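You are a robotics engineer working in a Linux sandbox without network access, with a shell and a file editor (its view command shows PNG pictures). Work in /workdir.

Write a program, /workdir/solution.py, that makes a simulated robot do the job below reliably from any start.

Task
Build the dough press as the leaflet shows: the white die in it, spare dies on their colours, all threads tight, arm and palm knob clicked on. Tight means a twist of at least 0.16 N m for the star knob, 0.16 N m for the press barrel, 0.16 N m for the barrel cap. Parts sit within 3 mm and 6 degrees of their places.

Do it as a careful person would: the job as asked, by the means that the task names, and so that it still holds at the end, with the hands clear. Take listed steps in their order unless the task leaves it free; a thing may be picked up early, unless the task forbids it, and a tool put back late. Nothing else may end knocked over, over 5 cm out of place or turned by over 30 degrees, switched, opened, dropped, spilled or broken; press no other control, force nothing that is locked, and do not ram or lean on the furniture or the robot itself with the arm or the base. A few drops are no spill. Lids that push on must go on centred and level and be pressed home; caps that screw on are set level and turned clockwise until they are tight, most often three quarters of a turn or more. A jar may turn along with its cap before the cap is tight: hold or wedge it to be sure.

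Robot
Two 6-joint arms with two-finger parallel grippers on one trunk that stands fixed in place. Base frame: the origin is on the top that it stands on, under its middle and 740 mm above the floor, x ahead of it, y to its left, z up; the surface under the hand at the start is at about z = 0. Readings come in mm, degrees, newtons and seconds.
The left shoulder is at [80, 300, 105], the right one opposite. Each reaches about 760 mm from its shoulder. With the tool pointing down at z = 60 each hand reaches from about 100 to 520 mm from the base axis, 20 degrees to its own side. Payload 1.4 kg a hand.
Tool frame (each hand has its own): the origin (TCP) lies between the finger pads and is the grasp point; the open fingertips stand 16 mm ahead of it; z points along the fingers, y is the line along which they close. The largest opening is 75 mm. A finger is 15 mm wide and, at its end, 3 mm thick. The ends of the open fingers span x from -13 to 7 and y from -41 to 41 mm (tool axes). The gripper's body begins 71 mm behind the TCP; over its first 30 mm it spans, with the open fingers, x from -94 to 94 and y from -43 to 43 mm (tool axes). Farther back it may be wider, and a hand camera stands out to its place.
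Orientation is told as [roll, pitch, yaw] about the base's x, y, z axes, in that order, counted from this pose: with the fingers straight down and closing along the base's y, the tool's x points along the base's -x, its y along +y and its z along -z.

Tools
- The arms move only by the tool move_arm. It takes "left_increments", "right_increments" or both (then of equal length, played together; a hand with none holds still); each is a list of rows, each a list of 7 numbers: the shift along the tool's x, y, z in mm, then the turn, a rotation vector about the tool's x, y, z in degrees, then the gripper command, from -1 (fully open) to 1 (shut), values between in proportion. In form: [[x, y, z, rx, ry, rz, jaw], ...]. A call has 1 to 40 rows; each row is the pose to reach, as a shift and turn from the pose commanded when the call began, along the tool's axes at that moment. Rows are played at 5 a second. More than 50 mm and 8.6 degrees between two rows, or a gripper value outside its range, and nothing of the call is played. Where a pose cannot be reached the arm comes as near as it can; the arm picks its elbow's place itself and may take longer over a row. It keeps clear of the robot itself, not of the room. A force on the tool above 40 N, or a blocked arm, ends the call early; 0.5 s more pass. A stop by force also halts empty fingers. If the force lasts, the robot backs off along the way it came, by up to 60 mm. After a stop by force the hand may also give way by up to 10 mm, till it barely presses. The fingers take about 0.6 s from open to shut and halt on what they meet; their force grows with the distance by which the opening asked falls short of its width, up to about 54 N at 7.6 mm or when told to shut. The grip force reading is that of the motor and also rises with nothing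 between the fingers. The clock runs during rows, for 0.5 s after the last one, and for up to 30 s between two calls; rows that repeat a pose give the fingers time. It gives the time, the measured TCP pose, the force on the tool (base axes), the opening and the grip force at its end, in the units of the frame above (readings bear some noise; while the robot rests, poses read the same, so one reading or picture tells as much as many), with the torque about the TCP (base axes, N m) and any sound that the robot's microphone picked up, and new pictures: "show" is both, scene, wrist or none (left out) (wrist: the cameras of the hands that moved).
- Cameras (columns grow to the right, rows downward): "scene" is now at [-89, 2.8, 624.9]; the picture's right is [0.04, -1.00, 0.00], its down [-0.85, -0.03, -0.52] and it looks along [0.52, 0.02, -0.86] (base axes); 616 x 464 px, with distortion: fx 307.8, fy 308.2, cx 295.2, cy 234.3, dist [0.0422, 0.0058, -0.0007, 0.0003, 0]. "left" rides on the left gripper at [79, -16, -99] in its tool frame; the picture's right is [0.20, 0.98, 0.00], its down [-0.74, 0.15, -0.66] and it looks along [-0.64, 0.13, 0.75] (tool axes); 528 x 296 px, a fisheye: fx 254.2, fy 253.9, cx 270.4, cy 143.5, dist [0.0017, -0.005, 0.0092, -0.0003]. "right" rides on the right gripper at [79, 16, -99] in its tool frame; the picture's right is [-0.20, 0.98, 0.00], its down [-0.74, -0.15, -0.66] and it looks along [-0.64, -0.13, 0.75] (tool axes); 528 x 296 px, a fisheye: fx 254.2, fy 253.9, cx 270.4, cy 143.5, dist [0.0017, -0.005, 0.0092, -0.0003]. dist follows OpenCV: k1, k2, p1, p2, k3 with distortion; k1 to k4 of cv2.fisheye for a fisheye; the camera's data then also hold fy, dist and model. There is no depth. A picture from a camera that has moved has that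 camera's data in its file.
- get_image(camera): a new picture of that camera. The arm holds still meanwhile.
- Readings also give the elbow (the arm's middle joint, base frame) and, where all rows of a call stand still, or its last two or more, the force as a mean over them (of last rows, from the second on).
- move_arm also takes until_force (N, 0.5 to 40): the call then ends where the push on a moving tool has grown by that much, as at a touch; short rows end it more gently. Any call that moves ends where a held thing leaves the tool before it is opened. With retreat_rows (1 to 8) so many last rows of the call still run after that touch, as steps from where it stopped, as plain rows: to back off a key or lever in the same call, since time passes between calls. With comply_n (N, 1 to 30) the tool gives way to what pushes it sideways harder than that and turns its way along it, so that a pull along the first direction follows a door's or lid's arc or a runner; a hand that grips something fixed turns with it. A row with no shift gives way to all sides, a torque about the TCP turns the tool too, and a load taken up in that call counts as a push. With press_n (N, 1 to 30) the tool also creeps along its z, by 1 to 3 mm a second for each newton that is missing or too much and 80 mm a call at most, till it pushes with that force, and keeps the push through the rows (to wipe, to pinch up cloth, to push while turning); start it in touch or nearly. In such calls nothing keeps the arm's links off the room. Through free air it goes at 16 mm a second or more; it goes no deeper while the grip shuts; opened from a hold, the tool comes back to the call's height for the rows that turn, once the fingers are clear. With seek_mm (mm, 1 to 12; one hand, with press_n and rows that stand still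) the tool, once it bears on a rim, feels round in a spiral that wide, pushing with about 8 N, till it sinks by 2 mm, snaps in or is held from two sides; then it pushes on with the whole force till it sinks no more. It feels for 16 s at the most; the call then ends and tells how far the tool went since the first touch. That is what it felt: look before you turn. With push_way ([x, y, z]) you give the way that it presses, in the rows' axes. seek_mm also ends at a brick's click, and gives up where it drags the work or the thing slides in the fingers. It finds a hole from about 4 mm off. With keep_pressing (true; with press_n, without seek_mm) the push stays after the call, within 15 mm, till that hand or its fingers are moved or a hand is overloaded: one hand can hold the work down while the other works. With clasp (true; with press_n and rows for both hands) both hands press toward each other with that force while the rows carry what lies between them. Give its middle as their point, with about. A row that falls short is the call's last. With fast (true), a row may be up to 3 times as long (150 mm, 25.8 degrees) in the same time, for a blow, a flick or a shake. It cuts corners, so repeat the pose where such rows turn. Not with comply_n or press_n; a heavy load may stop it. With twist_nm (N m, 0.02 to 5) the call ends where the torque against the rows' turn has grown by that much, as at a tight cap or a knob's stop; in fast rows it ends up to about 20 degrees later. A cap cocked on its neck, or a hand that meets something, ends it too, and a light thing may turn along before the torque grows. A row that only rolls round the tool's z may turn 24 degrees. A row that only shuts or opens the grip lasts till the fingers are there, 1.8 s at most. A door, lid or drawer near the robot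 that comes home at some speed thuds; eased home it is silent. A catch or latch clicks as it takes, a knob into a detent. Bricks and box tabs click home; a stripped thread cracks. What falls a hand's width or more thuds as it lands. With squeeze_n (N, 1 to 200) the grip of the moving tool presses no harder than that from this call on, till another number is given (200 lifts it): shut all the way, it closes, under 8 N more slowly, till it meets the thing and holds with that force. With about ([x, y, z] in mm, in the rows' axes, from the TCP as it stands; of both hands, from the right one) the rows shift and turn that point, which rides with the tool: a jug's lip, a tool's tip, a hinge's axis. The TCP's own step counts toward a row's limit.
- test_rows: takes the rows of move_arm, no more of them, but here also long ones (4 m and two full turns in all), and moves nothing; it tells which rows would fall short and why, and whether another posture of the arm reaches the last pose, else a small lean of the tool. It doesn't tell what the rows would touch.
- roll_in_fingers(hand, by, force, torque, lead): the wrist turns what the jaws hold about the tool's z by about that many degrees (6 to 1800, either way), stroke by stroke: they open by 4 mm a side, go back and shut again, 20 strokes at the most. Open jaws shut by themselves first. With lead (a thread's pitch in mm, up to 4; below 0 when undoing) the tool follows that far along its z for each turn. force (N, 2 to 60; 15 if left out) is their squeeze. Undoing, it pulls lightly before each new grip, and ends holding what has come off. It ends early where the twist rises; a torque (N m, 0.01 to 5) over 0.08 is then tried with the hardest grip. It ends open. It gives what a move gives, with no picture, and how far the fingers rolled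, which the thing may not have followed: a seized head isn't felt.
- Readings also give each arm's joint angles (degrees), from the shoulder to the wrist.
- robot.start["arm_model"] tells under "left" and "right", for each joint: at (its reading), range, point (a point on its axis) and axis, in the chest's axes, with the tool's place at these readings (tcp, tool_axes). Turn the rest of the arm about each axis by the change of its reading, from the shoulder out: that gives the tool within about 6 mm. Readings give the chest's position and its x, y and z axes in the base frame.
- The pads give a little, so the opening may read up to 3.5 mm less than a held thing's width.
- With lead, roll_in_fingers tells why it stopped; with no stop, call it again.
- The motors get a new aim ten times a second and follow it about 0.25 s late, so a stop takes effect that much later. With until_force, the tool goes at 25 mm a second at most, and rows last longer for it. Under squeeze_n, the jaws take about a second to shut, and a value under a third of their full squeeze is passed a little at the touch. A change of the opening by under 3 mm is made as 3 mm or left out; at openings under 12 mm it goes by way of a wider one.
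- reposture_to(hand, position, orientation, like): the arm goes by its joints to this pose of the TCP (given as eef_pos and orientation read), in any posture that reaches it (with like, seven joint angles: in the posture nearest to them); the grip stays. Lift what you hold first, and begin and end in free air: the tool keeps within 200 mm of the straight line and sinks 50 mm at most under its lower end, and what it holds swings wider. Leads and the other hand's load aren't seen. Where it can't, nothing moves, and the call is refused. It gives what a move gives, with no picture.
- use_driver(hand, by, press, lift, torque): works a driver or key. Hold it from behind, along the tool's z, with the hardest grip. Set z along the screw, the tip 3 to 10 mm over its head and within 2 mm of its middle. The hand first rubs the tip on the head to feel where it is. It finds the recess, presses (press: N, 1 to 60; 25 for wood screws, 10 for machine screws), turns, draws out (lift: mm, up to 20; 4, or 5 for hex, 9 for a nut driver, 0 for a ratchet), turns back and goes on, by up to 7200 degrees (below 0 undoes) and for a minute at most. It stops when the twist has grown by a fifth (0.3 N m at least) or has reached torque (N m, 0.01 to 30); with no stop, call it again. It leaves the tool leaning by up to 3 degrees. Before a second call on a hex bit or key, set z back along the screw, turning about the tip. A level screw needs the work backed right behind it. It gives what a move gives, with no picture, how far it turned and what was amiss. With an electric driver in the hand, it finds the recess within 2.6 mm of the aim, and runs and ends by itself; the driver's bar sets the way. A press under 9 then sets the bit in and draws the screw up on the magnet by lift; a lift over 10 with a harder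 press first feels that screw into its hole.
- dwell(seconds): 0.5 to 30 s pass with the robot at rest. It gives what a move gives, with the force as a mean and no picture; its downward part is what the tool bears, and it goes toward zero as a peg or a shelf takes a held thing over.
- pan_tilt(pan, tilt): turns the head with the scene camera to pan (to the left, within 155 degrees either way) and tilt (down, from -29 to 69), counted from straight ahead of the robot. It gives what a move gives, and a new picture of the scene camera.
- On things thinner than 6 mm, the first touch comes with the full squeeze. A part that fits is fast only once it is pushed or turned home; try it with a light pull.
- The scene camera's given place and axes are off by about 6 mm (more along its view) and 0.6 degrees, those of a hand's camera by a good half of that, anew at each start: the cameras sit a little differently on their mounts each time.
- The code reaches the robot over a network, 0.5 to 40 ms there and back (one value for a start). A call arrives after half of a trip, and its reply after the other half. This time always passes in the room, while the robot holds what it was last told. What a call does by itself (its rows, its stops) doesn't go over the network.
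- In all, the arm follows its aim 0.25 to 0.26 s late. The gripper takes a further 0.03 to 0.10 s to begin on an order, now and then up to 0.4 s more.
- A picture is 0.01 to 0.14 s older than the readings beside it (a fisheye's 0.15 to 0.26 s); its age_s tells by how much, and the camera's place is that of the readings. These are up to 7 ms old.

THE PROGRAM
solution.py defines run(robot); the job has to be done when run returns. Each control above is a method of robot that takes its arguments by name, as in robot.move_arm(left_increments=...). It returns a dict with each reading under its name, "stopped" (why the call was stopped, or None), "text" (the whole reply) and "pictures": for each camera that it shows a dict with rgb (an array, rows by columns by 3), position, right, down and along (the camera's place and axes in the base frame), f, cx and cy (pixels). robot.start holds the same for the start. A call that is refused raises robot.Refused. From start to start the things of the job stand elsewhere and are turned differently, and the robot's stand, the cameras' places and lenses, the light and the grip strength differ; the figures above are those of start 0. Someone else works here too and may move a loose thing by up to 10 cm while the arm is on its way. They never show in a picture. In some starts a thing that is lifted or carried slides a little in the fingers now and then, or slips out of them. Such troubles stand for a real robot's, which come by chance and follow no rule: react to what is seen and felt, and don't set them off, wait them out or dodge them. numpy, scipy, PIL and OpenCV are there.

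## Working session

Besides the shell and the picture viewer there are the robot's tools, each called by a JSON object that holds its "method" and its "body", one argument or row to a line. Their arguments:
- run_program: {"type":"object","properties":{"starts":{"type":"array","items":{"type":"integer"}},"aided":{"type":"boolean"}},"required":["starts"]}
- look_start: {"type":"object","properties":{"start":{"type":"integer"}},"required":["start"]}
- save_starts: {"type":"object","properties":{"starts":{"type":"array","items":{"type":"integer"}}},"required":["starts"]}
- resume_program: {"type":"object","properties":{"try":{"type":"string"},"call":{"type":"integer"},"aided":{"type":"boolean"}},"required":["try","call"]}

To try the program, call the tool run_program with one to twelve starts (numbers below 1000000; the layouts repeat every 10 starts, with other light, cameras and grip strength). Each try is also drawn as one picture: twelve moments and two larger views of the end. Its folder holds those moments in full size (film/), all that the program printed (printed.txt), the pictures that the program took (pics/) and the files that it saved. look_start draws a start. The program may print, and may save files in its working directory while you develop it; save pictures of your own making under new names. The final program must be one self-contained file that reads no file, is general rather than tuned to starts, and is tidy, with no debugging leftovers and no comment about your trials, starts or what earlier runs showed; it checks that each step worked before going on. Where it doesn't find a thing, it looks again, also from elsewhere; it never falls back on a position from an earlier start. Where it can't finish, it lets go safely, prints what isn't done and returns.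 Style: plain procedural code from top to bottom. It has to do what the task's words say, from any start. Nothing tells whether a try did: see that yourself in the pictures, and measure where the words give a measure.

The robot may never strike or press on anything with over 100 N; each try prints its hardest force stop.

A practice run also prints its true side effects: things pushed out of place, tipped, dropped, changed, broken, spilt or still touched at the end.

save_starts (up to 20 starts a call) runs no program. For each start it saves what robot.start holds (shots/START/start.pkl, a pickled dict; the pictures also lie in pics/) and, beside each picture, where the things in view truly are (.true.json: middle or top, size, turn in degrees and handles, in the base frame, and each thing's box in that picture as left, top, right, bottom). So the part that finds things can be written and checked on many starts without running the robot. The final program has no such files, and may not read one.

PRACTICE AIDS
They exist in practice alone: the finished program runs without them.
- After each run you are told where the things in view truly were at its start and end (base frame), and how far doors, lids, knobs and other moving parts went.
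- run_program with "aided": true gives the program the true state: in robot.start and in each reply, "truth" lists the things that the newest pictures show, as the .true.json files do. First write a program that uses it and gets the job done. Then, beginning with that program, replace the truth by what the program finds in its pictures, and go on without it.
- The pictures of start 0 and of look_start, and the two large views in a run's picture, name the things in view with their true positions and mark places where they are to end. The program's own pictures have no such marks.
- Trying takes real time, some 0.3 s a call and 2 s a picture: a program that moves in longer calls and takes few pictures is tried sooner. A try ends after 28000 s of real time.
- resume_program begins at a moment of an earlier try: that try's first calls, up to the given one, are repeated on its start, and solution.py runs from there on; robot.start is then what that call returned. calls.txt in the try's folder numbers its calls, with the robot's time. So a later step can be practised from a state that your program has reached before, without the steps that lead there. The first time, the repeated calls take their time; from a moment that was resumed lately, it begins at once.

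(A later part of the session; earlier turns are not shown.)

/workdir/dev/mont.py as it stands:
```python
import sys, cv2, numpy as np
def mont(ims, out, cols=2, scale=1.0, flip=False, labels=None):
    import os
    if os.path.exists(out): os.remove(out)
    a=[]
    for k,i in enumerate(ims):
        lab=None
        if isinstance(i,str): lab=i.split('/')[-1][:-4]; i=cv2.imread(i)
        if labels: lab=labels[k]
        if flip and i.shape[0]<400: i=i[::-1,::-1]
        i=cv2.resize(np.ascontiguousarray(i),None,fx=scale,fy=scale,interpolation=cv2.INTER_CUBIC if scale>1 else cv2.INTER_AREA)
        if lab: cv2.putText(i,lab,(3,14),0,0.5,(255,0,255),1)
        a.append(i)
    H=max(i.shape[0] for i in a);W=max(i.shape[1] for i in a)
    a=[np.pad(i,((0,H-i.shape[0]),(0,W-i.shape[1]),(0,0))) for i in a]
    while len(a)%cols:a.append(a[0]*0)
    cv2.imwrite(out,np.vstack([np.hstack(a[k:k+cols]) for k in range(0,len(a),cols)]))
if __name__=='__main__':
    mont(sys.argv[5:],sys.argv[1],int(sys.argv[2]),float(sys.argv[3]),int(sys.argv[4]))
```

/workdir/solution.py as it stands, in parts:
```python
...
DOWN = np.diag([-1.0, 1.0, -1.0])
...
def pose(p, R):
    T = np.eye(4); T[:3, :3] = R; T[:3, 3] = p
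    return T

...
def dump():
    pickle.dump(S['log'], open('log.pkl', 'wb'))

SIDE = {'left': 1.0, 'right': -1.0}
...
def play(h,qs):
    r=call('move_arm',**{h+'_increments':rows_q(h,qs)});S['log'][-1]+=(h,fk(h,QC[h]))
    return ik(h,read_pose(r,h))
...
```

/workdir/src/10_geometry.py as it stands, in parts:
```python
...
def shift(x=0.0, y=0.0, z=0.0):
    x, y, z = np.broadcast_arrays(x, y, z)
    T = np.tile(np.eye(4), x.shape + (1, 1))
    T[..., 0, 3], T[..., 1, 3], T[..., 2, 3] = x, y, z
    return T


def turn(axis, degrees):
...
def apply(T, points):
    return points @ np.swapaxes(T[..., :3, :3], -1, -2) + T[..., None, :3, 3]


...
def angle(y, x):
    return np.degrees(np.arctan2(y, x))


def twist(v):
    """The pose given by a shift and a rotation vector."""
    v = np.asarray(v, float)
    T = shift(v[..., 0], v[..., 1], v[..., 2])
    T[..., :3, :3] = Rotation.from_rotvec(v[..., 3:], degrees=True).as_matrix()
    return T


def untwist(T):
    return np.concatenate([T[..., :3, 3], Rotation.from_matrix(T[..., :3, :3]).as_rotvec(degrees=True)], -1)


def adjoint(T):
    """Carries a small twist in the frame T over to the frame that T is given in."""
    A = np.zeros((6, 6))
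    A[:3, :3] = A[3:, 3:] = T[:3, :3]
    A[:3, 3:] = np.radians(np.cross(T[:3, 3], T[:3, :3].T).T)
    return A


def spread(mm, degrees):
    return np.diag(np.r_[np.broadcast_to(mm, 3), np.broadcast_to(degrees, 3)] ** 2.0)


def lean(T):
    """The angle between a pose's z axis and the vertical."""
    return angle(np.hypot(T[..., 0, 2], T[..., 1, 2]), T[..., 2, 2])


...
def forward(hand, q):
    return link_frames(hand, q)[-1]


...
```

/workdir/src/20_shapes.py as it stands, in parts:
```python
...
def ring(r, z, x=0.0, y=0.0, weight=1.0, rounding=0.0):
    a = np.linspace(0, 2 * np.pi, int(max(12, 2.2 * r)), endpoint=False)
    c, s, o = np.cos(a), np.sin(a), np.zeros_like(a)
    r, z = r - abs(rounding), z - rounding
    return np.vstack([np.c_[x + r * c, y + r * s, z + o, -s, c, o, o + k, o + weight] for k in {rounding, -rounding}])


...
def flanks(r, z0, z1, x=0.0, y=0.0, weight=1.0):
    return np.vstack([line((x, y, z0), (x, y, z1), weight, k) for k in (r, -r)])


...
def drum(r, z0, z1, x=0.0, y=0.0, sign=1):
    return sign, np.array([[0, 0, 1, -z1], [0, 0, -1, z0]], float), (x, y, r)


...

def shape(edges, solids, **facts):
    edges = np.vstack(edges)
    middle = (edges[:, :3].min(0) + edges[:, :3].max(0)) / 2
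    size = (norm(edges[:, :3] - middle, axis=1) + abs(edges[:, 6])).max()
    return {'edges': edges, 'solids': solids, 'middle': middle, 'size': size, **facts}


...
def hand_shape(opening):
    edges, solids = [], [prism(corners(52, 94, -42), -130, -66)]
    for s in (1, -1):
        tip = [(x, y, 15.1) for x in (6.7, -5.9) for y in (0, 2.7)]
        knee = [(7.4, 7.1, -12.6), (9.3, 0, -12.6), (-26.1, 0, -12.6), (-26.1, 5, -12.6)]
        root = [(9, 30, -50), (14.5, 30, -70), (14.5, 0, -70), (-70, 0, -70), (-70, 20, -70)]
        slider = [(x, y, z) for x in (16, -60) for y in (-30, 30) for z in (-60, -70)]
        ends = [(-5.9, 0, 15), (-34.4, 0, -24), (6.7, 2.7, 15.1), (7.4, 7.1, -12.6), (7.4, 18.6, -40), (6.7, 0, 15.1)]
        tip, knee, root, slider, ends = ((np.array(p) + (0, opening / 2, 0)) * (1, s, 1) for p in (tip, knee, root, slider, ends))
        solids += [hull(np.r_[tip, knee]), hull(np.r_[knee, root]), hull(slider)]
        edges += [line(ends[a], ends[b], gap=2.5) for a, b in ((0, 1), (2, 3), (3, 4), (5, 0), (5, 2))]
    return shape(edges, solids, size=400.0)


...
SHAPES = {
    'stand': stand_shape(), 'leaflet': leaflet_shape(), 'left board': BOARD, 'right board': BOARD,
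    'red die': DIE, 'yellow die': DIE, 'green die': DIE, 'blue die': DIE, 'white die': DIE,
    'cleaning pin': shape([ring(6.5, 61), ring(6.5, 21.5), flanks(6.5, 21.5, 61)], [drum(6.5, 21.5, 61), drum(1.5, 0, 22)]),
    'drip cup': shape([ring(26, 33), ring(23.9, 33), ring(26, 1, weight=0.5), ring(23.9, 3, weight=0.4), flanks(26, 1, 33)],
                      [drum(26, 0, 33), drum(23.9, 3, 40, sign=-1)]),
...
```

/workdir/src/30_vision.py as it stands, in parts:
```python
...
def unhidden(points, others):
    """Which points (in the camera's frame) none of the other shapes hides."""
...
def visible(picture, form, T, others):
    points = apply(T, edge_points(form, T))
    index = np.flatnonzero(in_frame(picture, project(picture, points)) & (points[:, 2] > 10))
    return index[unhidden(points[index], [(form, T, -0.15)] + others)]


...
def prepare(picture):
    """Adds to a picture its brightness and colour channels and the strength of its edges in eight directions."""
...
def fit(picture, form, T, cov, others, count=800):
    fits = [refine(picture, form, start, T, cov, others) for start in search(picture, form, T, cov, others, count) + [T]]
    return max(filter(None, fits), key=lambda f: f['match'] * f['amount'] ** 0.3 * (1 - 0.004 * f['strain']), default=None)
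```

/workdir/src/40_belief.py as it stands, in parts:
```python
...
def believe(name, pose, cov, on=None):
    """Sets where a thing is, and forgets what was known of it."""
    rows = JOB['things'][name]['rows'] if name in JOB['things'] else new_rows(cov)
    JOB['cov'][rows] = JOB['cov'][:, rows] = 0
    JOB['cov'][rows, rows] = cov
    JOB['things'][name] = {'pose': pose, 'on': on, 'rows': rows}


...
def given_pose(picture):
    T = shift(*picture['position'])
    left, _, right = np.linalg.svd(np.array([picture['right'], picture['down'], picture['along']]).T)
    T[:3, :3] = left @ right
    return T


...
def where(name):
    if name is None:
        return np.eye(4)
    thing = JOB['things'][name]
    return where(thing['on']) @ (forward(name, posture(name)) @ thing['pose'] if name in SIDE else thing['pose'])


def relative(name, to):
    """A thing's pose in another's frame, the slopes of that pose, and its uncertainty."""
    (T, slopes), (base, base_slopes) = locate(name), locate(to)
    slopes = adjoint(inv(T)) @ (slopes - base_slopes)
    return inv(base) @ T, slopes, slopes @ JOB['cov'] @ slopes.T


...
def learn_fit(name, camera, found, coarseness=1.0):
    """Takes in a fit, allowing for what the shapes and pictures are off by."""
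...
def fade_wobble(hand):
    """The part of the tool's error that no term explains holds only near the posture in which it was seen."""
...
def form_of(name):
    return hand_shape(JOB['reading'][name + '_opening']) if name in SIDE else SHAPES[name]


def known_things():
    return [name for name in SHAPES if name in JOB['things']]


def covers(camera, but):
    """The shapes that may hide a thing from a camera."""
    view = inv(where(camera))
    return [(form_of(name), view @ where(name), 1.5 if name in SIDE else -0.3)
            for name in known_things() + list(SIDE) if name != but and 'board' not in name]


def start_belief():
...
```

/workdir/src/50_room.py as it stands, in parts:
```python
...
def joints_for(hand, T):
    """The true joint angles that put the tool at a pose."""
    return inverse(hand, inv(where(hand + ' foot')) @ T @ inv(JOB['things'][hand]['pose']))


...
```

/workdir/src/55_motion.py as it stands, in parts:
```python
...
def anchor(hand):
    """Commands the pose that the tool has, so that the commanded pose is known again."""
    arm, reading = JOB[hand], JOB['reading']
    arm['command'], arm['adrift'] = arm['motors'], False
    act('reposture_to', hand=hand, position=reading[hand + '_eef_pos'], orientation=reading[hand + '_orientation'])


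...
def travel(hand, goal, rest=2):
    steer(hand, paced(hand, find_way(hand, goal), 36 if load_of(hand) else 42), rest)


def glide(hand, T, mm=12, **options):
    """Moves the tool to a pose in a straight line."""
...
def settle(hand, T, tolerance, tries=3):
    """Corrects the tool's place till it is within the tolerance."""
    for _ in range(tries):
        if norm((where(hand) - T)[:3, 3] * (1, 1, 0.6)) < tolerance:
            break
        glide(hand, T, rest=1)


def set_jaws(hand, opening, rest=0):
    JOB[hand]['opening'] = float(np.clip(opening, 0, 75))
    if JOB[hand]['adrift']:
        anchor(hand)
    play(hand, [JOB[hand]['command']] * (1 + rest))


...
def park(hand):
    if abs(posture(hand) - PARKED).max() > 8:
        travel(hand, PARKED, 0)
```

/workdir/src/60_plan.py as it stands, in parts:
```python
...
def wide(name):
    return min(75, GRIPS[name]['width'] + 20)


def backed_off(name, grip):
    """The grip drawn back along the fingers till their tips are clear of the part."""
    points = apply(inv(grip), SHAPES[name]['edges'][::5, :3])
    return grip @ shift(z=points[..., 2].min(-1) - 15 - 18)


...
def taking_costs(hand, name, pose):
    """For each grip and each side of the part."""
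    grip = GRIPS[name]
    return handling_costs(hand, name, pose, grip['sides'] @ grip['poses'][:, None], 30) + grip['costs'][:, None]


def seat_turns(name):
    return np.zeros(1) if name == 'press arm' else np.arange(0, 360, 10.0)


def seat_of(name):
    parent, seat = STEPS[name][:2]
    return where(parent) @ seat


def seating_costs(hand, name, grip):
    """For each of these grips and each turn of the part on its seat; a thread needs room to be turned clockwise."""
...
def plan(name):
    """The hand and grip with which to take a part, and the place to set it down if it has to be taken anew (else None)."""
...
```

```bash
cd /workdir && python3 - <<'E'
import re
p='src/30_vision.py';s=open(p).read()
s=s.replace("return index[unhidden(points[index], [(form, T, -0.15)] + others)]","return index[unhidden(points[index], [(form, T, -0.15)] * form['hides itself'] + others)]")
open(p,'w').write(s)
p='src/20_shapes.py';s=open(p).read()
s=s.replace("'middle': middle, 'size': size, **facts}","'middle': middle, 'size': size, 'hides itself': True, **facts}")
s=s.replace("return shape(edges, solids, size=400.0)","return {**shape(edges, solids), 'size': 400.0, 'hides itself': False}")
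s=s.replace("def shape(edges, solids, **facts):","def shape(edges, solids):").replace(", **facts}","}")
s=s.replace("'cleaning pin': shape([ring(6.5, 61), ring(6.5, 21.5), flanks(6.5, 21.5, 61)], [drum(6.5, 21.5, 61), drum(1.5, 0, 22)]),",
"'cleaning pin': shape([ring(6.5, 61), ring(6.5, 21.5), flanks(6.5, 21.5, 61), flanks(1.5, 0, 21, weight=0.4)],\n                          [drum(6.5, 21.5, 61), drum(1.5, 0, 22)]),")
open(p,'w').write(s)
E
cat > src/45_look.py <<'E'
# ---------------------------------------------------------------- looking

def look(camera):
    picture = act('get_image', camera=camera)['pictures'][camera]
    if camera in SIDE:
        fade_wobble(camera)
    else:
        JOB['things']['head']['pose'] = given_pose(picture)
    return {**prepare(picture), 'camera': camera + ' camera'}


def match(name, picture, leeway=spread(0.7, 0.5)):
    """Fits a thing's shape to a picture near where it is believed to be."""
    T, _, cov = relative(name, picture['camera'])
    return fit(picture, form_of(name), T, 2 * cov + leeway, covers(picture['camera'], name))


def spot(name, picture, least=0.5):
    """Corrects the belief by a picture. Tells whether the thing is seen there; None if it is out of sight."""
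    found = match(name, picture)
    if not found or found['amount'] < 25:
        return None
    if found['match'] < least or found['strain'] > 25:
        return False
    learn_fit(name, picture['camera'], found)
    return True


E
cat > src/70_handle.py <<'E'
# ---------------------------------------------------------------- taking and leaving parts

def other_hand(hand):
    return 'left' if hand == 'right' else 'right'


def hand_over(name, to, cov):
    """From now on the thing goes with another."""
    T, _, known = relative(name, to)
    believe(name, T, known + cov, to)


def aim(name, pose):
    """The tool pose that brings a held part to a pose."""
    return pose @ inv(JOB['things'][name]['pose'])


def take(name, hand, style):
    choice = GRIPS[name]
    park(other_hand(hand))
    JOB[hand]['opening'] = 75.0
    for _ in range(3):
        grip = choice['sides'][taking_costs(hand, name, where(name))[style].argmin()] @ choice['poses'][style]
        travel(hand, joints_for(hand, where(name) @ backed_off(name, grip)), 3)
        if not spot(name, look(hand)):
            raise RuntimeError('the %s is not where it was' % name)
        if norm((where(name) @ backed_off(name, grip) - where(hand))[:3, 3]) < 9:
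            break
    JOB[hand]['opening'] = wide(name)
    glide(hand, where(name) @ backed_off(name, grip) @ shift(z=12), rest=0)
    glide(hand, where(name) @ grip)
    settle(hand, where(name) @ grip, 1.2, 2)
    set_jaws(hand, 0, 1)
    width = JOB['reading'][hand + '_opening']
    if not -5 < width - choice['width'] < 3:
        set_jaws(hand, wide(name))
        glide(hand, where(name) @ backed_off(name, grip))
        raise RuntimeError('missed the %s' % name)
    JOB[hand]['held width'] = width
    off = untwist(relative(name, hand)[0] @ grip) * (1, 0, 1, 0, 1, 0)
    carry = adjoint(grip @ shift(z=choice['depth']))
    believe(name, twist(off) @ inv(grip), carry @ spread((1.5, 0.3, 1.5), (0.6, 2.5, 1.5)) @ carry.T, hand)
    glide(hand, shift(z=30) @ where(hand), rest=0)


def let_go(name, hand, on, cov):
    grip = inv(JOB['things'][name]['pose'])
    hand_over(name, on, cov)
    set_jaws(hand, wide(name), 1)
    glide(hand, where(name) @ backed_off(name, grip), rest=3)


def study(name, hand):
    """Looks at the held part and at what it is to go on."""
    picture = look(hand)
    spot(name, picture)
    if not spot('stand', picture):
        raise RuntimeError('the stand is not where it was')
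    for other in ('press arm', 'barrel', 'plunger'):
        if other in JOB['done']:
            spot(other, picture)


def offset(name, seat):
    """The held part's place over a seat."""
    return (inv(seat) @ where(name))[:3, 3]


E
cat > dev/hooks.py <<'E'

# ================= DEV ONLY
import pickle, time, traceback, os
np.set_printoptions(precision=1,suppress=True,linewidth=220)
DEV={'n':0,'log':open('log.txt','w'),'pics':[],'t0':time.time(),'truth':{},'k':0}
TRUE={'dough press stand':'stand','dough press leaflet':'leaflet','die board':'left board','press parts board':'right board','steel drip cup':'drip cup','press plunger':'plunger','press barrel':'barrel',**{c+' press die':c+' die' for c in('red','yellow','green','blue','white')}}
def log(*a):
    print('[%d %.0fs]'%(DEV['n'],JOB['reading']['time']),*a,file=DEV['log']);DEV['log'].flush()
def say(*a): log(*a);print('[%d]'%DEV['n'],*a)
def true_pose(n,t):
    R=turn('z',t['yaw']+(90 if n=='leaflet' else 0));c=t['centre']
    if n in('stand','leaflet','left board','right board'): return shift(c[0],c[1],0)@R
    return shift(*c)@R@shift(-53.5*(n=='press arm'),0,-t['size'][2]/2)
def brief(T): return '(%.1f %.1f %.1f | %.1f %.1f yaw %.1f)'%(*T[:3,3],np.degrees(T[0,2]),np.degrees(T[1,2]),angle(T[1,0],T[0,0]))
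_act=act
def act(control,**k):
    DEV['n']+=1
    r=_act(control,**k)
    for t in r.get('truth') or []: DEV['truth'][TRUE.get(t['name'],t['name'])]=dict(t,n=DEV['n'])
    extra=[l for l in r['text'].split('\n') if not l.startswith(('time:','left_','right_','chest','head pan','left joints','right joints')) and l.strip()]
    if control!='get_image':
        h=k.get('hand') or ('left' if 'left_increments' in k else 'right')
        o={a:(np.round(b,2).tolist() if a in('push_way','about') else b) for a,b in k.items() if 'increments' not in a and a not in('hand','position','orientation')}
        log('  ',control[:4],h[0],len(k.get(h+'_increments',[])),o or '',where(h)[:3,3],'e',JOB[h]['motors'].round(0),'F',r[h+'_wrist_force'],r[h+'_wrist_torque'],'op',r[h+'_opening'],' / '.join(extra)[:400])
    return r
_look=look
def look(camera):
    p=_look(camera);p['fits']=[];p['n']=DEV['n'];flush_pics();DEV['pics'].append(p)
    pickle.dump(({k:v for k,v in JOB.items() if k!='robot' and k!='reading'},{k:v for k,v in JOB['reading'].items() if k!='pictures'},{k:p[k] for k in p if k not in('smooth','channels','level','ridges','fits','maps')},DEV['truth']),open('v%03d.pkl'%DEV['n'],'wb'))
    return p
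def flush_pics():
    for p in DEV['pics']:
        im=cv2.resize(np.ascontiguousarray(p['rgb'][...,::-1]),None,fx=2,fy=2,interpolation=cv2.INTER_CUBIC)
        for f in p['fits']:
            for u,g in zip(f['pixels'],f['hits']):
                x,y=np.round((u+.5)*2-.5).astype(int)
                if 0<=x<im.shape[1]-1 and 0<=y<im.shape[0]-1: im[y:y+2,x:x+2]=(0,255,0) if g>.4 else (255,0,255)
        cv2.imwrite('v%03d.jpg'%p['n'],im[::-1,::-1] if p['model']=='fisheye' else im)
    DEV['pics']=[]
_match=match
def match(name,picture,*a,**k):
    f=_match(name,picture,*a,**k);DEV['last']=f
    if f: picture.setdefault('fits',[]).append(f)
    return f
_spot=spot
def spot(name,picture,*a,**k):
    before=relative(name,picture['camera'])[0];r=_spot(name,picture,*a,**k);f=DEV['last']
    d=untwist(inv(before)@relative(name,picture['camera'])[0]);t=DEV['truth'].get(name);e=''
    if t and t['n']==picture.get('n'):
        c=apply(where(name),np.array([[53.5*(name=='press arm'),0,t['size'][2]/2]]))[0];e='err %s tilt %.0f/%s'%(c-t['centre'],lean(where(name)),t.get('tilt',0))
    log('spot',name,picture['camera'][:5],r,'m %.2f n %d s %.1f'%(f['match'],f['amount'],f['strain']) if f else '','d',d,e)
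    return r
def snapshot(tag):
    pickle.dump({k:v for k,v in JOB.items() if k!='robot' and k!='reading'},open('snap%03d.pkl'%DEV['n'],'wb'));log('SNAP',tag)
def cheat(robot):
    JOB.update(robot=robot,reading=robot.start,failed={},done=[]);JOB['left bound']=700.0;start_belief()
    for h in SIDE: spot(h,{**prepare(robot.start['pictures'][h]),'camera':h+' camera'})
    for t in robot.start['truth']: DEV['truth'][TRUE.get(t['name'],t['name'])]=dict(t,n=0)
    believe('leaflet',true_pose('leaflet',DEV['truth']['leaflet']),spread((2,2,.3),(.2,.2,1)))
    for h in SIDE: park(h)
    for pan in (24,-24): act('pan_tilt',pan=pan,tilt=60)
    retruth()
    JOB['left bound']=max(450,max(where(n)[1,3] for n in known_things() if 'board' not in n))+55
HEAD={1:-140,2:-170,3:135,4:-95,5:5,6:90,7:45,8:115,9:120}
def retruth():
    for n,t in DEV['truth'].items():
        if n in SHAPES and n not in JOB['done']:
            P=true_pose(n,t);cov=spread((3,3,1),(1.5,1.5,2))
            if t.get('tilt',0)>3: cov=spread(3,(12,12,3))
            if n=='cleaning pin':P=shift(*t['centre'][:2],8.5)
            if n in('stand','leaflet','left board','right board'): cov=spread((2,2,.3),(.15,.15,1))
            believe(n,P,cov)
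def guarded(f):
    def run(robot):
        try: f(robot)
        except Exception: say(traceback.format_exc()[-900:])
        flush_pics();say('real %.0f s, sim %.0f s, cpu %.0f s'%(time.time()-DEV['t0'],JOB['reading']['time'],time.process_time()))
    return run
E
cat > dev/build.py <<'E'
"""build.py final | build.py exp.py [snapshot.pkl]"""
import glob,sys,base64,zlib,pickle
s=''.join(open(f).read() for f in sorted(glob.glob('/workdir/src/*.py'))).rstrip()+'\n'
if sys.argv[1]!='final':
    s+=open('/workdir/dev/hooks.py').read()
    if len(sys.argv)>2:
        b=base64.b64encode(zlib.compress(open(sys.argv[2],'rb').read())).decode()
        s+=f"import base64,zlib\ndef restore(robot):\n    JOB.update(pickle.loads(zlib.decompress(base64.b64decode('{b}'))),robot=robot,reading=robot.start);DEV['n']={int(sys.argv[2][-7:-4])}\n"
    s+=open(sys.argv[1]).read()
open('/workdir/solution.py','w').write(s);compile(s,'solution.py','exec');print(len(s.split('\n')),'lines')
E
cat > dev/x1.py <<'E'
def calib(h):
    for az,xy in ((0,(330,200)),(30,(300,330))):
        T=shift(xy[0],xy[1]*SIDE[h],165)@turn('z',SIDE[h]*(-35+az))@turn('y',-15)@DOWN
        travel(h,joints_for(h,T),3);p=look(h)
        for n in ('stand',h+' board','stand'): spot(n,p)
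@guarded
def run(robot):
    cheat(robot);h='left';calib(h)
    for name,off,mode in (('red die',0,'own'),('yellow die',2.5,'seek'),('green die',2.5,'own'),('blue die',4,'seek')):
        snapshot(name);retruth()
        _,style,_=plan(name);take(name,h,style)
        az=seat_turns(name)[seating_costs(h,name,inv(JOB['things'][name]['pose'])[None])[0].argmin()]
        seat=lambda:seat_of(name)@turn('z',az)
        at=lambda z,o=0:aim(name,shift(o*.7,o*.7)@seat()@shift(z=z))
        rise=STEPS[name][2]
        travel(h,joints_for(h,at(rise+HOVER)),3);study(name,h)
        glide(h,at(rise+4,off),rest=3);log('off',offset(name,seat_of(name)));study(name,h);log('off',offset(name,seat_of(name)))
        glide(h,at(rise+2,off),rest=1);settle(h,at(rise+2,off),.6);log('off',offset(name,seat_of(name)))
        if mode=='own':
            for F in (0,3,6,10,15):
                glide(h,at(0,off) if F==0 else where(h),force=(0,0,-F),at=where(name)[:3,3]);say(name,'F',F,offset(name,seat_of(name)),JOB['reading'][h+'_wrist_force'],JOB[h]['command']-JOB[h]['motors'])
            glide(h,where(h))
        else:
            r=play(h,[JOB[h]['command']]*2,press_n=8,seek_mm=6,push_way=(inv(forward(h,JOB[h]['command']))[:3,:3]@[0,0,-1]).tolist())
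            say(name,'seek',offset(name,seat_of(name)),r[h+'_wrist_force'],r['stopped'])
            JOB[h]['adrift']=False;play(h,[JOB[h]['command']]*2);say('still',offset(name,seat_of(name)),JOB['reading'][h+'_wrist_force'])
            anchor(h);say('anchored',offset(name,seat_of(name)),JOB['reading'][h+'_wrist_force'])
        study(name,h);say('seen',offset(name,seat_of(name)))
        let_go(name,h,'stand',spread(1.5,3));JOB['done'].append(name)
        p=look(h);spot('stand',p);spot(name,p);say(name,'left at',brief(inv(seat_of(name))@where(name)))
    park(h)
E
python3 dev/build.py dev/x1.py
```

```text
1166 lines
```

{"method": "run_program", "body": {
  "starts": [10],
  "aided": true
}}

```text
start 10: the program ran to its end; ended at 189 s after 92 calls; force stops 0; side effects: none; picture: runs/009_start10/film.png
truly, at the start (base frame, mm): dough press stand middle [238.0, 96.0, 60.0], turned -88.0 degrees; green press die middle [331.0, 491.0, 14.0], turned -66.0 degrees; white press die middle [462.0, 448.0, 6.0], turned -173.0 degrees; red press die middle [363.0, 167.0, 6.0], turned -2.0 degrees; blue press die middle [377.0, 312.0, 14.0], turned 180.0 degrees; yellow press die middle [260.0, 379.0, 14.0], turned -180.0 degrees; steel drip cup middle [180.0, 439.0, 25.0], turned -180.0 degrees; cleaning pin middle [183.0, 297.0, 39.0], turned -180.0 degrees; press plunger middle [151.0, -258.0, 66.0], turned -74.0 degrees; press arm middle [333.0, -152.0, 18.0], turned -86.0 degrees; star knob middle [426.0, -310.0, 10.0], turned 154.0 degrees; press barrel middle [245.0, -115.0, 51.0], turned -176.0 degrees; barrel cap middle [194.0, -407.0, 8.0], turned 175.0 degrees; palm knob middle [170.0, -137.0, 25.0], turned -160.0 degrees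; die board middle [260.0, 379.0, 15.0], turned -90.0 degrees; dough press leaflet middle [530.0, 125.0, 133.0], turned -90.0 degrees
truly, at the end (base frame, mm): dough press stand middle [238.0, 96.0, 60.0], turned -88.0 degrees; green press die middle [196.0, 62.0, 18.0], turned -140.0 degrees; white press die middle [462.0, 448.0, 6.0], turned -173.0 degrees; red press die middle [192.0, 194.0, 18.0], turned 152.0 degrees; blue press die middle [203.0, -3.0, 22.0], turned 23.0 degrees; yellow press die middle [197.0, 129.0, 21.0], turned 82.0 degrees; steel drip cup middle [180.0, 439.0, 25.0], turned 180.0 degrees; cleaning pin middle [183.0, 297.0, 39.0], turned 180.0 degrees; press plunger middle [151.0, -258.0, 66.0], turned -74.0 degrees; press arm middle [333.0, -152.0, 18.0], turned -86.0 degrees; star knob middle [426.0, -310.0, 10.0], turned 154.0 degrees; press barrel middle [245.0, -115.0, 51.0], turned -176.0 degrees; barrel cap middle [194.0, -407.0, 8.0], turned 175.0 degrees; palm knob middle [170.0, -137.0, 25.0], turned -160.0 degrees
[24] red die F 0 [-0.2  0.2  3.8] [-2.7, -0.6, 10.1] [-0.4  1.   1.3 -1.5 -0.5  0.2]
[25] red die F 3 [-0.  -0.1  3.6] [-3.1, -0.2, 11.6] [-0.4  1.3  1.8 -1.5 -1.   0.3]
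[26] red die F 6 [ 0.1 -0.3  3.4] [-1.5, -0.5, 14.0] [-0.5  1.6  2.2 -1.6 -1.7  0.2]
[27] red die F 10 [-0.  -1.1  2.7] [-1.4, 0.3, 16.7] [-0.5  1.9  2.9 -1.6 -2.4 -0.1]
[28] red die F 15 [-0.7 -1.4  1.6] [-0.8, -1.9, 21.4] [-0.4  2.   3.7 -1.9 -3.4  0. ]
[30] seen [-0.5  0.1  3.1]
[33] red die left at (-2.5 1.0 2.2 | -3.3 3.4 yaw -119.6)
[45] yellow die seek [-0.6  3.4  4.1] [-2.3, 4.6, 7.9] None
[46] still [-0.5  3.5  4.1] [-1.8, 4.5, 9.4]
[47] anchored [-1.3  3.7  4.8] [-0.3, -0.4, 2.9]
[48] seen [-1.5  4.   4.7]
[51] yellow die left at (-1.7 2.4 3.4 | 4.4 -5.8 yaw 169.5)
[64] green die F 0 [-1.8  2.2  4.4] [-1.1, -0.5, 5.1] [-0.2  1.2  1.  -1.4 -0.7 -0.4]
[65] green die F 3 [-0.4  1.4  3.7] [-0.8, -4.4, 10.2] [-0.2  1.7  1.3 -2.6 -1.8 -0.4]
[66] green die F 6 [-0.3  1.3  3.2] [-0.8, -2.1, 12.6] [-0.2  2.2  1.7 -4.1 -2.9 -0.2]
[67] green die F 10 [0.  0.8 3. ] [-1.3, -1.9, 15.4] [-0.2  2.9  2.1 -6.  -4.4 -0.3]
[68] green die F 15 [0.1 0.8 2.5] [-2.1, 0.5, 19.0] [-0.2  3.7  2.6 -8.3 -6.4 -0.3]
[70] seen [-1.8  1.7  4.5]
[73] green die left at (-1.3 0.8 3.9 | -0.3 -1.0 yaw -50.5)
[85] blue die seek [-1.4  5.5  4.4] [-2.3, 4.6, 10.0] None
[86] still [-1.4  5.7  4.4] [-2.6, 4.3, 9.0]
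[87] anchored [-1.7  6.2  5.5] [-1.0, 1.0, 2.4]
[88] seen [-1.3  5.9  5.4]
[91] blue die left at (-3.5 6.5 4.9 | 0.7 1.2 yaw 111.1)
[92] real 304 s, sim 189 s, cpu 14 s
```

```bash
cd /workdir/runs/009_start10 && sed -n 1,75p log.txt | cut -c1-260; grep -n "seek" log.txt | cut -c1-600; python3 ../../dev/mont.py ../../pics/a.png 2 0.75 0 v013.jpg v019.jpg v030.jpg v033.jpg v070.jpg v073.jpg 2>&1 | tail -1; ls *.jpg
```

```text
[0 0s] spot left left  True m 0.91 n 96 s 0.9 d [-2.   0.2  0.4  0.1  0.3  0.1] 
[0 0s] spot right right True m 0.92 n 96 s 0.7 d [-0.4 -1.6  2.7  0.3 -0.  -0.1] 
[1 1s]    repo l 0  [397.6 293.3 115.7] e [ 1. 25. 76. 79. 89.  1.] F [0.4, 0.3, 0.2] [0.01, -0.01, 0.02] op 74.9 
[2 5s]    move l 17  [349.8 302.5 511.1] e [ -0. -36.  95.  16.  90.  -0.] F [0.1, 0.2, 4.9] [-0.02, 0.1, -0.09] op 74.9 
[3 6s]    repo r 0  [ 397.4 -294.   123.2] e [ 1. 25. 73. 82. 89.  1.] F [0.1, 0.6, 0.5] [-0.01, 0.04, -0.03] op 74.9 
[4 10s]    move r 17  [ 350.3 -303.7  512.8] e [ -0. -36.  94.  16.  90.   0.] F [-0.2, -0.1, 5.4] [0.03, 0.12, 0.07] op 74.9 
[5 11s]    pan_ r 0 {'pan': 24, 'tilt': 60} [ 351.1 -302.7  513.1] e [ -1. -36.  95.  16.  90.   0.] F [0.2, 0.4, 4.4] [0.05, 0.12, 0.06] op 74.9 
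[6 12s]    pan_ r 0 {'pan': -24, 'tilt': 60} [ 351.1 -302.7  513. ] e [ -1. -36.  95.  16.  90.   0.] F [0.0, 0.0, 4.4] [0.04, 0.11, 0.08] op 74.9 
[7 17s]    move l 19  [332.3 198.4 165.2] e [ 20.  -0.  94.  70.  86. -14.] F [-3.7, 2.7, -3.4] [0.01, -0.11, 0.07] op 74.9 
[8 17s] spot stand left  True m 0.84 n 214 s 0.3 d [-0.7  2.7 -3.6  0.   1.   1.1] err [ 0.  -0.3  0. ] tilt 0/0
[8 17s] spot left board left  None m 0.62 n 21 s 1.4 d [ 0. -0. -0.  0.  0. -0.] err [0. 0. 0.] tilt 0/0
[8 17s] spot stand left  True m 0.84 n 214 s 0.0 d [-0. -0.  0.  0.  0.  0.] err [ 0.  -0.3  0. ] tilt 0/0
[9 19s]    move l 9  [299.4 329.7 164.9] e [ -6. -10. 104.  71.  88. -10.] F [3.7, 0.1, 3.1] [-0.05, -0.09, -0.06] op 74.9 
[10 19s] spot stand left  True m 0.84 n 99 s 0.6 d [-1.3  0.2 -1.5 -0.2  0.2  0. ] err [-0.4  0.1  0. ] tilt 0/0
[10 19s] spot left board left  True m 0.81 n 60 s 0.9 d [-0.4 -2.1 -1.2 -0.1 -0.1  0.4] err [-0.5  0.2 -0.1] tilt 0/0
[10 19s] spot stand left  True m 0.84 n 99 s 0.1 d [-0.1  0.   0.   0.   0.   0. ] err [-0.1 -0.5  0.1] tilt 0/0
[10 19s] SNAP red die
[11 24s]    move l 17  [362.2 168.4  42.2] e [ 16.  15. 107.  58.  92.  91.] F [1.5, 1.1, 2.9] [0.0, 0.08, -0.08] op 74.9 
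[12 24s] spot red die left  True m 0.79 n 70 s 0.2 d [-0.  -0.9 -0.1 -0.9 -0.  -0. ] err [-0.1 -0.5 -0. ] tilt 1/0
[13 26s]    move l 3  [363.3 167.2  30.8] e [ 16.  16. 108.  55.  91.  90.] F [0.0, 0.5, 2.2] [0.11, 0.07, 0.02] op 65.9 
[14 27s]    move l 4  [362.3 166.5  19.4] e [ 16.  16. 111.  52.  90.  90.] F [0.1, 0.9, 3.3] [0.06, 0.06, 0.07] op 65.9 
[15 28s]    move l 2  [362.1 166.5  18.7] e [ 16.  17. 111.  52.  90.  90.] F [-1.5, -0.1, 2.4] [0.13, -0.02, 0.05] op 44.5 
[16 30s]    move l 5  [361.6 166.4  45.1] e [ 16.  15. 106.  59.  90.  90.] F [0.0, 0.7, -3.5] [0.03, -0.08, 0.04] op 44.5 
[17 40s]    move l 40  [191.  193.7  47.9] e [ 54. -20. 139.  61.  91. -78.] F [-0.5, -0.2, 2.5] [0.07, 0.01, 0.05] op 44.5 
[18 41s]    move l 2  [191.2 193.6  47.8] e [ 54. -20. 139.  61.  91. -78.] F [-1.6, -0.7, 2.4] [0.11, 0.02, 0.08] op 44.5 
[19 41s] spot red die left  True m 0.69 n 63 s 0.2 d [-0.2 -0.1  0.5 -1.3  0.4 -0. ] err [-0.1 -1.8  1.6] tilt 1/1
[19 41s] spot stand left  True m 0.76 n 342 s 0.8 d [ 1.8 -0.7  1.9  0.2 -0.1 -0.2] err [-0.6 -0.8  0.1] tilt 0/0
[20 43s]    move l 5  [192.1 193.8  36.2] e [ 53. -19. 140.  59.  90. -80.] F [-0.9, -2.3, 2.5] [0.09, -0.01, 0.06] op 44.5 
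[20 43s] off [-0.3 -0.6  6.9]
[21 43s] spot red die left  True m 0.70 n 63 s 0.0 d [-0. -0.  0.  0. -0. -0.] err [-0.7 -1.1 -0.4] tilt 1/2
[21 43s] spot stand left  True m 0.75 n 307 s 4.1 d [-0.9 -0.1 -1.  -0.1  0.1  0.1] err [-0.6 -0.5  0. ] tilt 0/0
[21 43s] off [ 0.5 -0.4  7.7]
[22 44s]    move l 2  [192.9 192.3  37.2] e [ 53. -20. 141.  58.  90. -79.] F [1.4, -4.0, 1.4] [0.07, 0.04, -0.04] op 44.5 
[23 45s]    move l 2  [192.2 193.1  36.8] e [ 53. -20. 141.  58.  90. -79.] F [-0.1, -4.1, 1.2] [0.06, -0.01, -0.08] op 44.5 
[23 45s] off [ 0.6 -0.1  7. ]
[24 46s]    move l 4  [192.5 193.7  33.4] e [ 53. -20. 142.  58.  90. -79.] F [-2.7, -0.6, 10.1] [-0.07, -0.13, -0.1] op 44.5 
[24 46s] red die F 0 [-0.2  0.2  3.8] [-2.7, -0.6, 10.1] [-0.4  1.   1.3 -1.5 -0.5  0.2]
[25 47s]    move l 3  [192.1 193.6  33.4] e [ 53. -20. 142.  58.  90. -79.] F [-3.1, -0.2, 11.6] [-0.12, -0.18, -0.06] op 44.5 
[25 47s] red die F 3 [-0.  -0.1  3.6] [-3.1, -0.2, 11.6] [-0.4  1.3  1.8 -1.5 -1.   0.3]
[26 48s]    move l 3  [192.  193.5  33.2] e [ 53. -20. 142.  57.  90. -79.] F [-1.5, -0.5, 14.0] [-0.16, -0.17, -0.1] op 44.5 
[26 48s] red die F 6 [ 0.1 -0.3  3.4] [-1.5, -0.5, 14.0] [-0.5  1.6  2.2 -1.6 -1.7  0.2]
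[27 50s]    move l 3  [191.2 193.6  32.5] e [ 53. -19. 142.  57.  90. -79.] F [-1.4, 0.3, 16.7] [-0.13, -0.13, -0.15] op 44.5 
[27 50s] red die F 10 [-0.  -1.1  2.7] [-1.4, 0.3, 16.7] [-0.5  1.9  2.9 -1.6 -2.4 -0.1]
[28 51s]    move l 3  [191.  194.2  31.5] e [ 53. -19. 142.  57.  90. -79.] F [-0.8, -1.9, 21.4] [-0.04, -0.06, -0.07] op 44.5 
[28 51s] red die F 15 [-0.7 -1.4  1.6] [-0.8, -1.9, 21.4] [-0.4  2.   3.7 -1.9 -3.4  0. ]
[29 52s]    move l 3  [192.6 193.9  33.4] e [ 53. -20. 142.  57.  90. -79.] F [-3.2, -0.6, 8.9] [-0.12, -0.19, -0.07] op 44.5 
[30 52s] spot red die left  True m 0.74 n 62 s 0.1 d [-0.   0.   0.   0.1  0.   0. ] err [ 0.1 -1.7  0.1] tilt 0/2
[30 52s] spot stand left  True m 0.72 n 300 s 1.3 d [ 0.3  0.2  0.6  0.  -0.  -0. ] err [-0.6 -0.5  0.1] tilt 0/0
[30 52s] seen [-0.5  0.1  3.1]
[31 54s]    move l 2  [192.5 194.3  33.4] e [ 53. -20. 142.  58.  90. -79.] F [-0.7, -0.1, 0.6] [0.0, -0.04, -0.01] op 66.3 
[32 56s]    move l 7  [193.1 194.3  58.2] e [ 53. -22. 137.  64.  90. -79.] F [-0.4, -1.9, -3.6] [-0.01, -0.09, 0.05] op 66.3 
[33 56s] spot stand left  True m 0.78 n 371 s 0.5 d [0.  0.3 0.4 0.1 0.  0. ] err [-0.6 -0.5  0.1] tilt 0/0
[33 56s] spot red die left  True m 0.87 n 46 s 2.5 d [ 0.2 -2.2 -0.9  4.3 -1.4 -0. ] err [1.1 1.9 1.8] tilt 5/0
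[33 56s] red die left at (-2.5 1.0 2.2 | -3.3 3.4 yaw -119.6)
[33 56s] SNAP yellow die
[34 64s]    move l 31  [259.6 381.8  51.4] e [-20.   0. 122.  58.  92.  -5.] F [0.2, -0.8, 2.1] [-0.05, 0.01, -0.05] op 74.9 
[35 64s] spot yellow die left  True m 0.79 n 69 s 0.4 d [ 1.7 -1.5  0.3 -0.2 -0.6  0. ] err [-1.3  1.3  0.1] tilt 1/0
[36 65s]    move l 3  [258.8 379.8  39.7] e [-20.   2. 123.  56.  92.  -4.] F [0.6, -0.5, 2.7] [-0.1, 0.01, -0.07] op 65.9 
[37 66s]    move l 5  [258.6 380.4  27.4] e [-20.   2. 125.  53.  92.  -4.] F [0.8, -0.3, 2.5] [-0.1, 0.03, 0.05] op 65.9 
[38 68s]    move l 2  [258.5 380.4  26.9] e [-20.   3. 125.  53.  92.  -4.] F [-2.3, -0.9, 3.4] [-0.14, -0.05, 0.01] op 44.1 
[39 69s]    move l 5  [259.  380.6  55.9] e [-20.   0. 121.  60.  92.  -4.] F [-0.6, -1.4, -4.9] [0.01, -0.05, 0.06] op 44.1 
[40 77s]    move l 30  [194.4 127.3  49. ] e [ 58.  -0. 122.  58.  92. -25.] F [-0.5, -1.3, 1.8] [-0.09, 0.02, 0.07] op 44.1 
[41 77s] spot yellow die left  True m 0.70 n 63 s 0.7 d [ 1.3  0.3  0.4  0.6 -1.2 -0. ] err [-1.4 -1.   0. ] tilt 1/1
[41 77s] spot stand left  True m 0.74 n 371 s 1.0 d [ 0.5 -1.1  0.3 -0.4 -0.1 -0.1] err [-0.6 -0.3  0.1] tilt 0/0
[42 79s]    move l 6  [196.1 130.   37.5] e [ 57.  -1. 125.  55.  91. -25.] F [1.8, -5.3, 1.1] [0.07, -0.01, 0.04] op 44.1 
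[42 79s] off [-3.   1.4  7.6]
[43 79s] spot yellow die left  True m 0.72 n 63 s 0.1 d [ 0.   0.   0.   0.1  0.  -0. ] err [-0.4 -0.7  0.3] tilt 1/1
[43 79s] spot stand left  True m 0.71 n 283 s 0.5 d [ 0.3  0.2  0.4 -0.  -0.1 -0. ] err [-0.5 -0.4  0.1] tilt 0/0
[43 79s] off [-3.3  1.2  7.3]
[44 80s]    move l 2  [195.  127.4  35.9] e [ 57.  -1. 126.  54.  91. -25.] F [2.0, -4.3, 1.2] [0.06, -0.02, 0.08] op 44.1 
[44 80s] off [-1.7  1.5  5.9]
[45 98s]    move l 2 {'press_n': 8, 'seek_mm': 6, 'push_way': [0.04, -0.02, 1.0]} [197.6 126.9  34.3] e [ 57.   1. 124.  54.  91. -26.] F [-2.3, 4.6, 7.9] [0.06, -0.06, -0.02] op 44.1 the left tool went since the first touch: [1.9, -0.3, -0.6]
[45 98s] yellow die seek [-0.6  3.4  4.1] [-2.3, 4.6, 7.9] None
[46 98s]    move l 2  [197.8 126.7  34.2] e [ 57.   1. 124.  54.  91. -26.] F [-1.8, 4.5, 9.4] [0.02, -0.07, 0.0] op 44.1 
[46 98s] still [-0.5  3.5  4.1] [-1.8, 4.5, 9.4]
72:[45 98s]    move l 2 {'press_n': 8, 'seek_mm': 6, 'push_way': [0.04, -0.02, 1.0]} [197.6 126.9  34.3] e [ 57.   1. 124.  54.  91. -26.] F [-2.3, 4.6, 7.9] [0.06, -0.06, -0.02] op 44.1 the left tool went since the first touch: [1.9, -0.3, -0.6]
73:[45 98s] yellow die seek [-0.6  3.4  4.1] [-2.3, 4.6, 7.9] None
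140:[85 178s]    move l 2 {'press_n': 8, 'seek_mm': 6, 'push_way': [0.01, -0.03, 1.0]} [202.7  -4.1  34.3] e [ 73.  15. 108.  54.  91. -83.] F [-2.3, 4.6, 10.0] [0.27, 0.08, 0.03] op 44.5 the left tool went since the first touch: [2.0, -0.8, -0.3]
141:[85 178s] blue die seek [-1.4  5.5  4.4] [-2.3, 4.6, 10.0] None

v008.jpg
v010.jpg
v012.jpg
v019.jpg
v021.jpg
v030.jpg
v033.jpg
v035.jpg
v041.jpg
v043.jpg
v048.jpg
v051.jpg
v053.jpg
v059.jpg
v061.jpg
v070.jpg
v073.jpg
v075.jpg
v081.jpg
v083.jpg
v088.jpg
v091.jpg
```

```bash
cd /workdir/runs/009_start10 && python3 ../../dev/mont.py ../../pics/a.png 2 0.75 0 v012.jpg v019.jpg v030.jpg v033.jpg v070.jpg v073.jpg 2>&1 | tail -1
```

```text
(no output)
```

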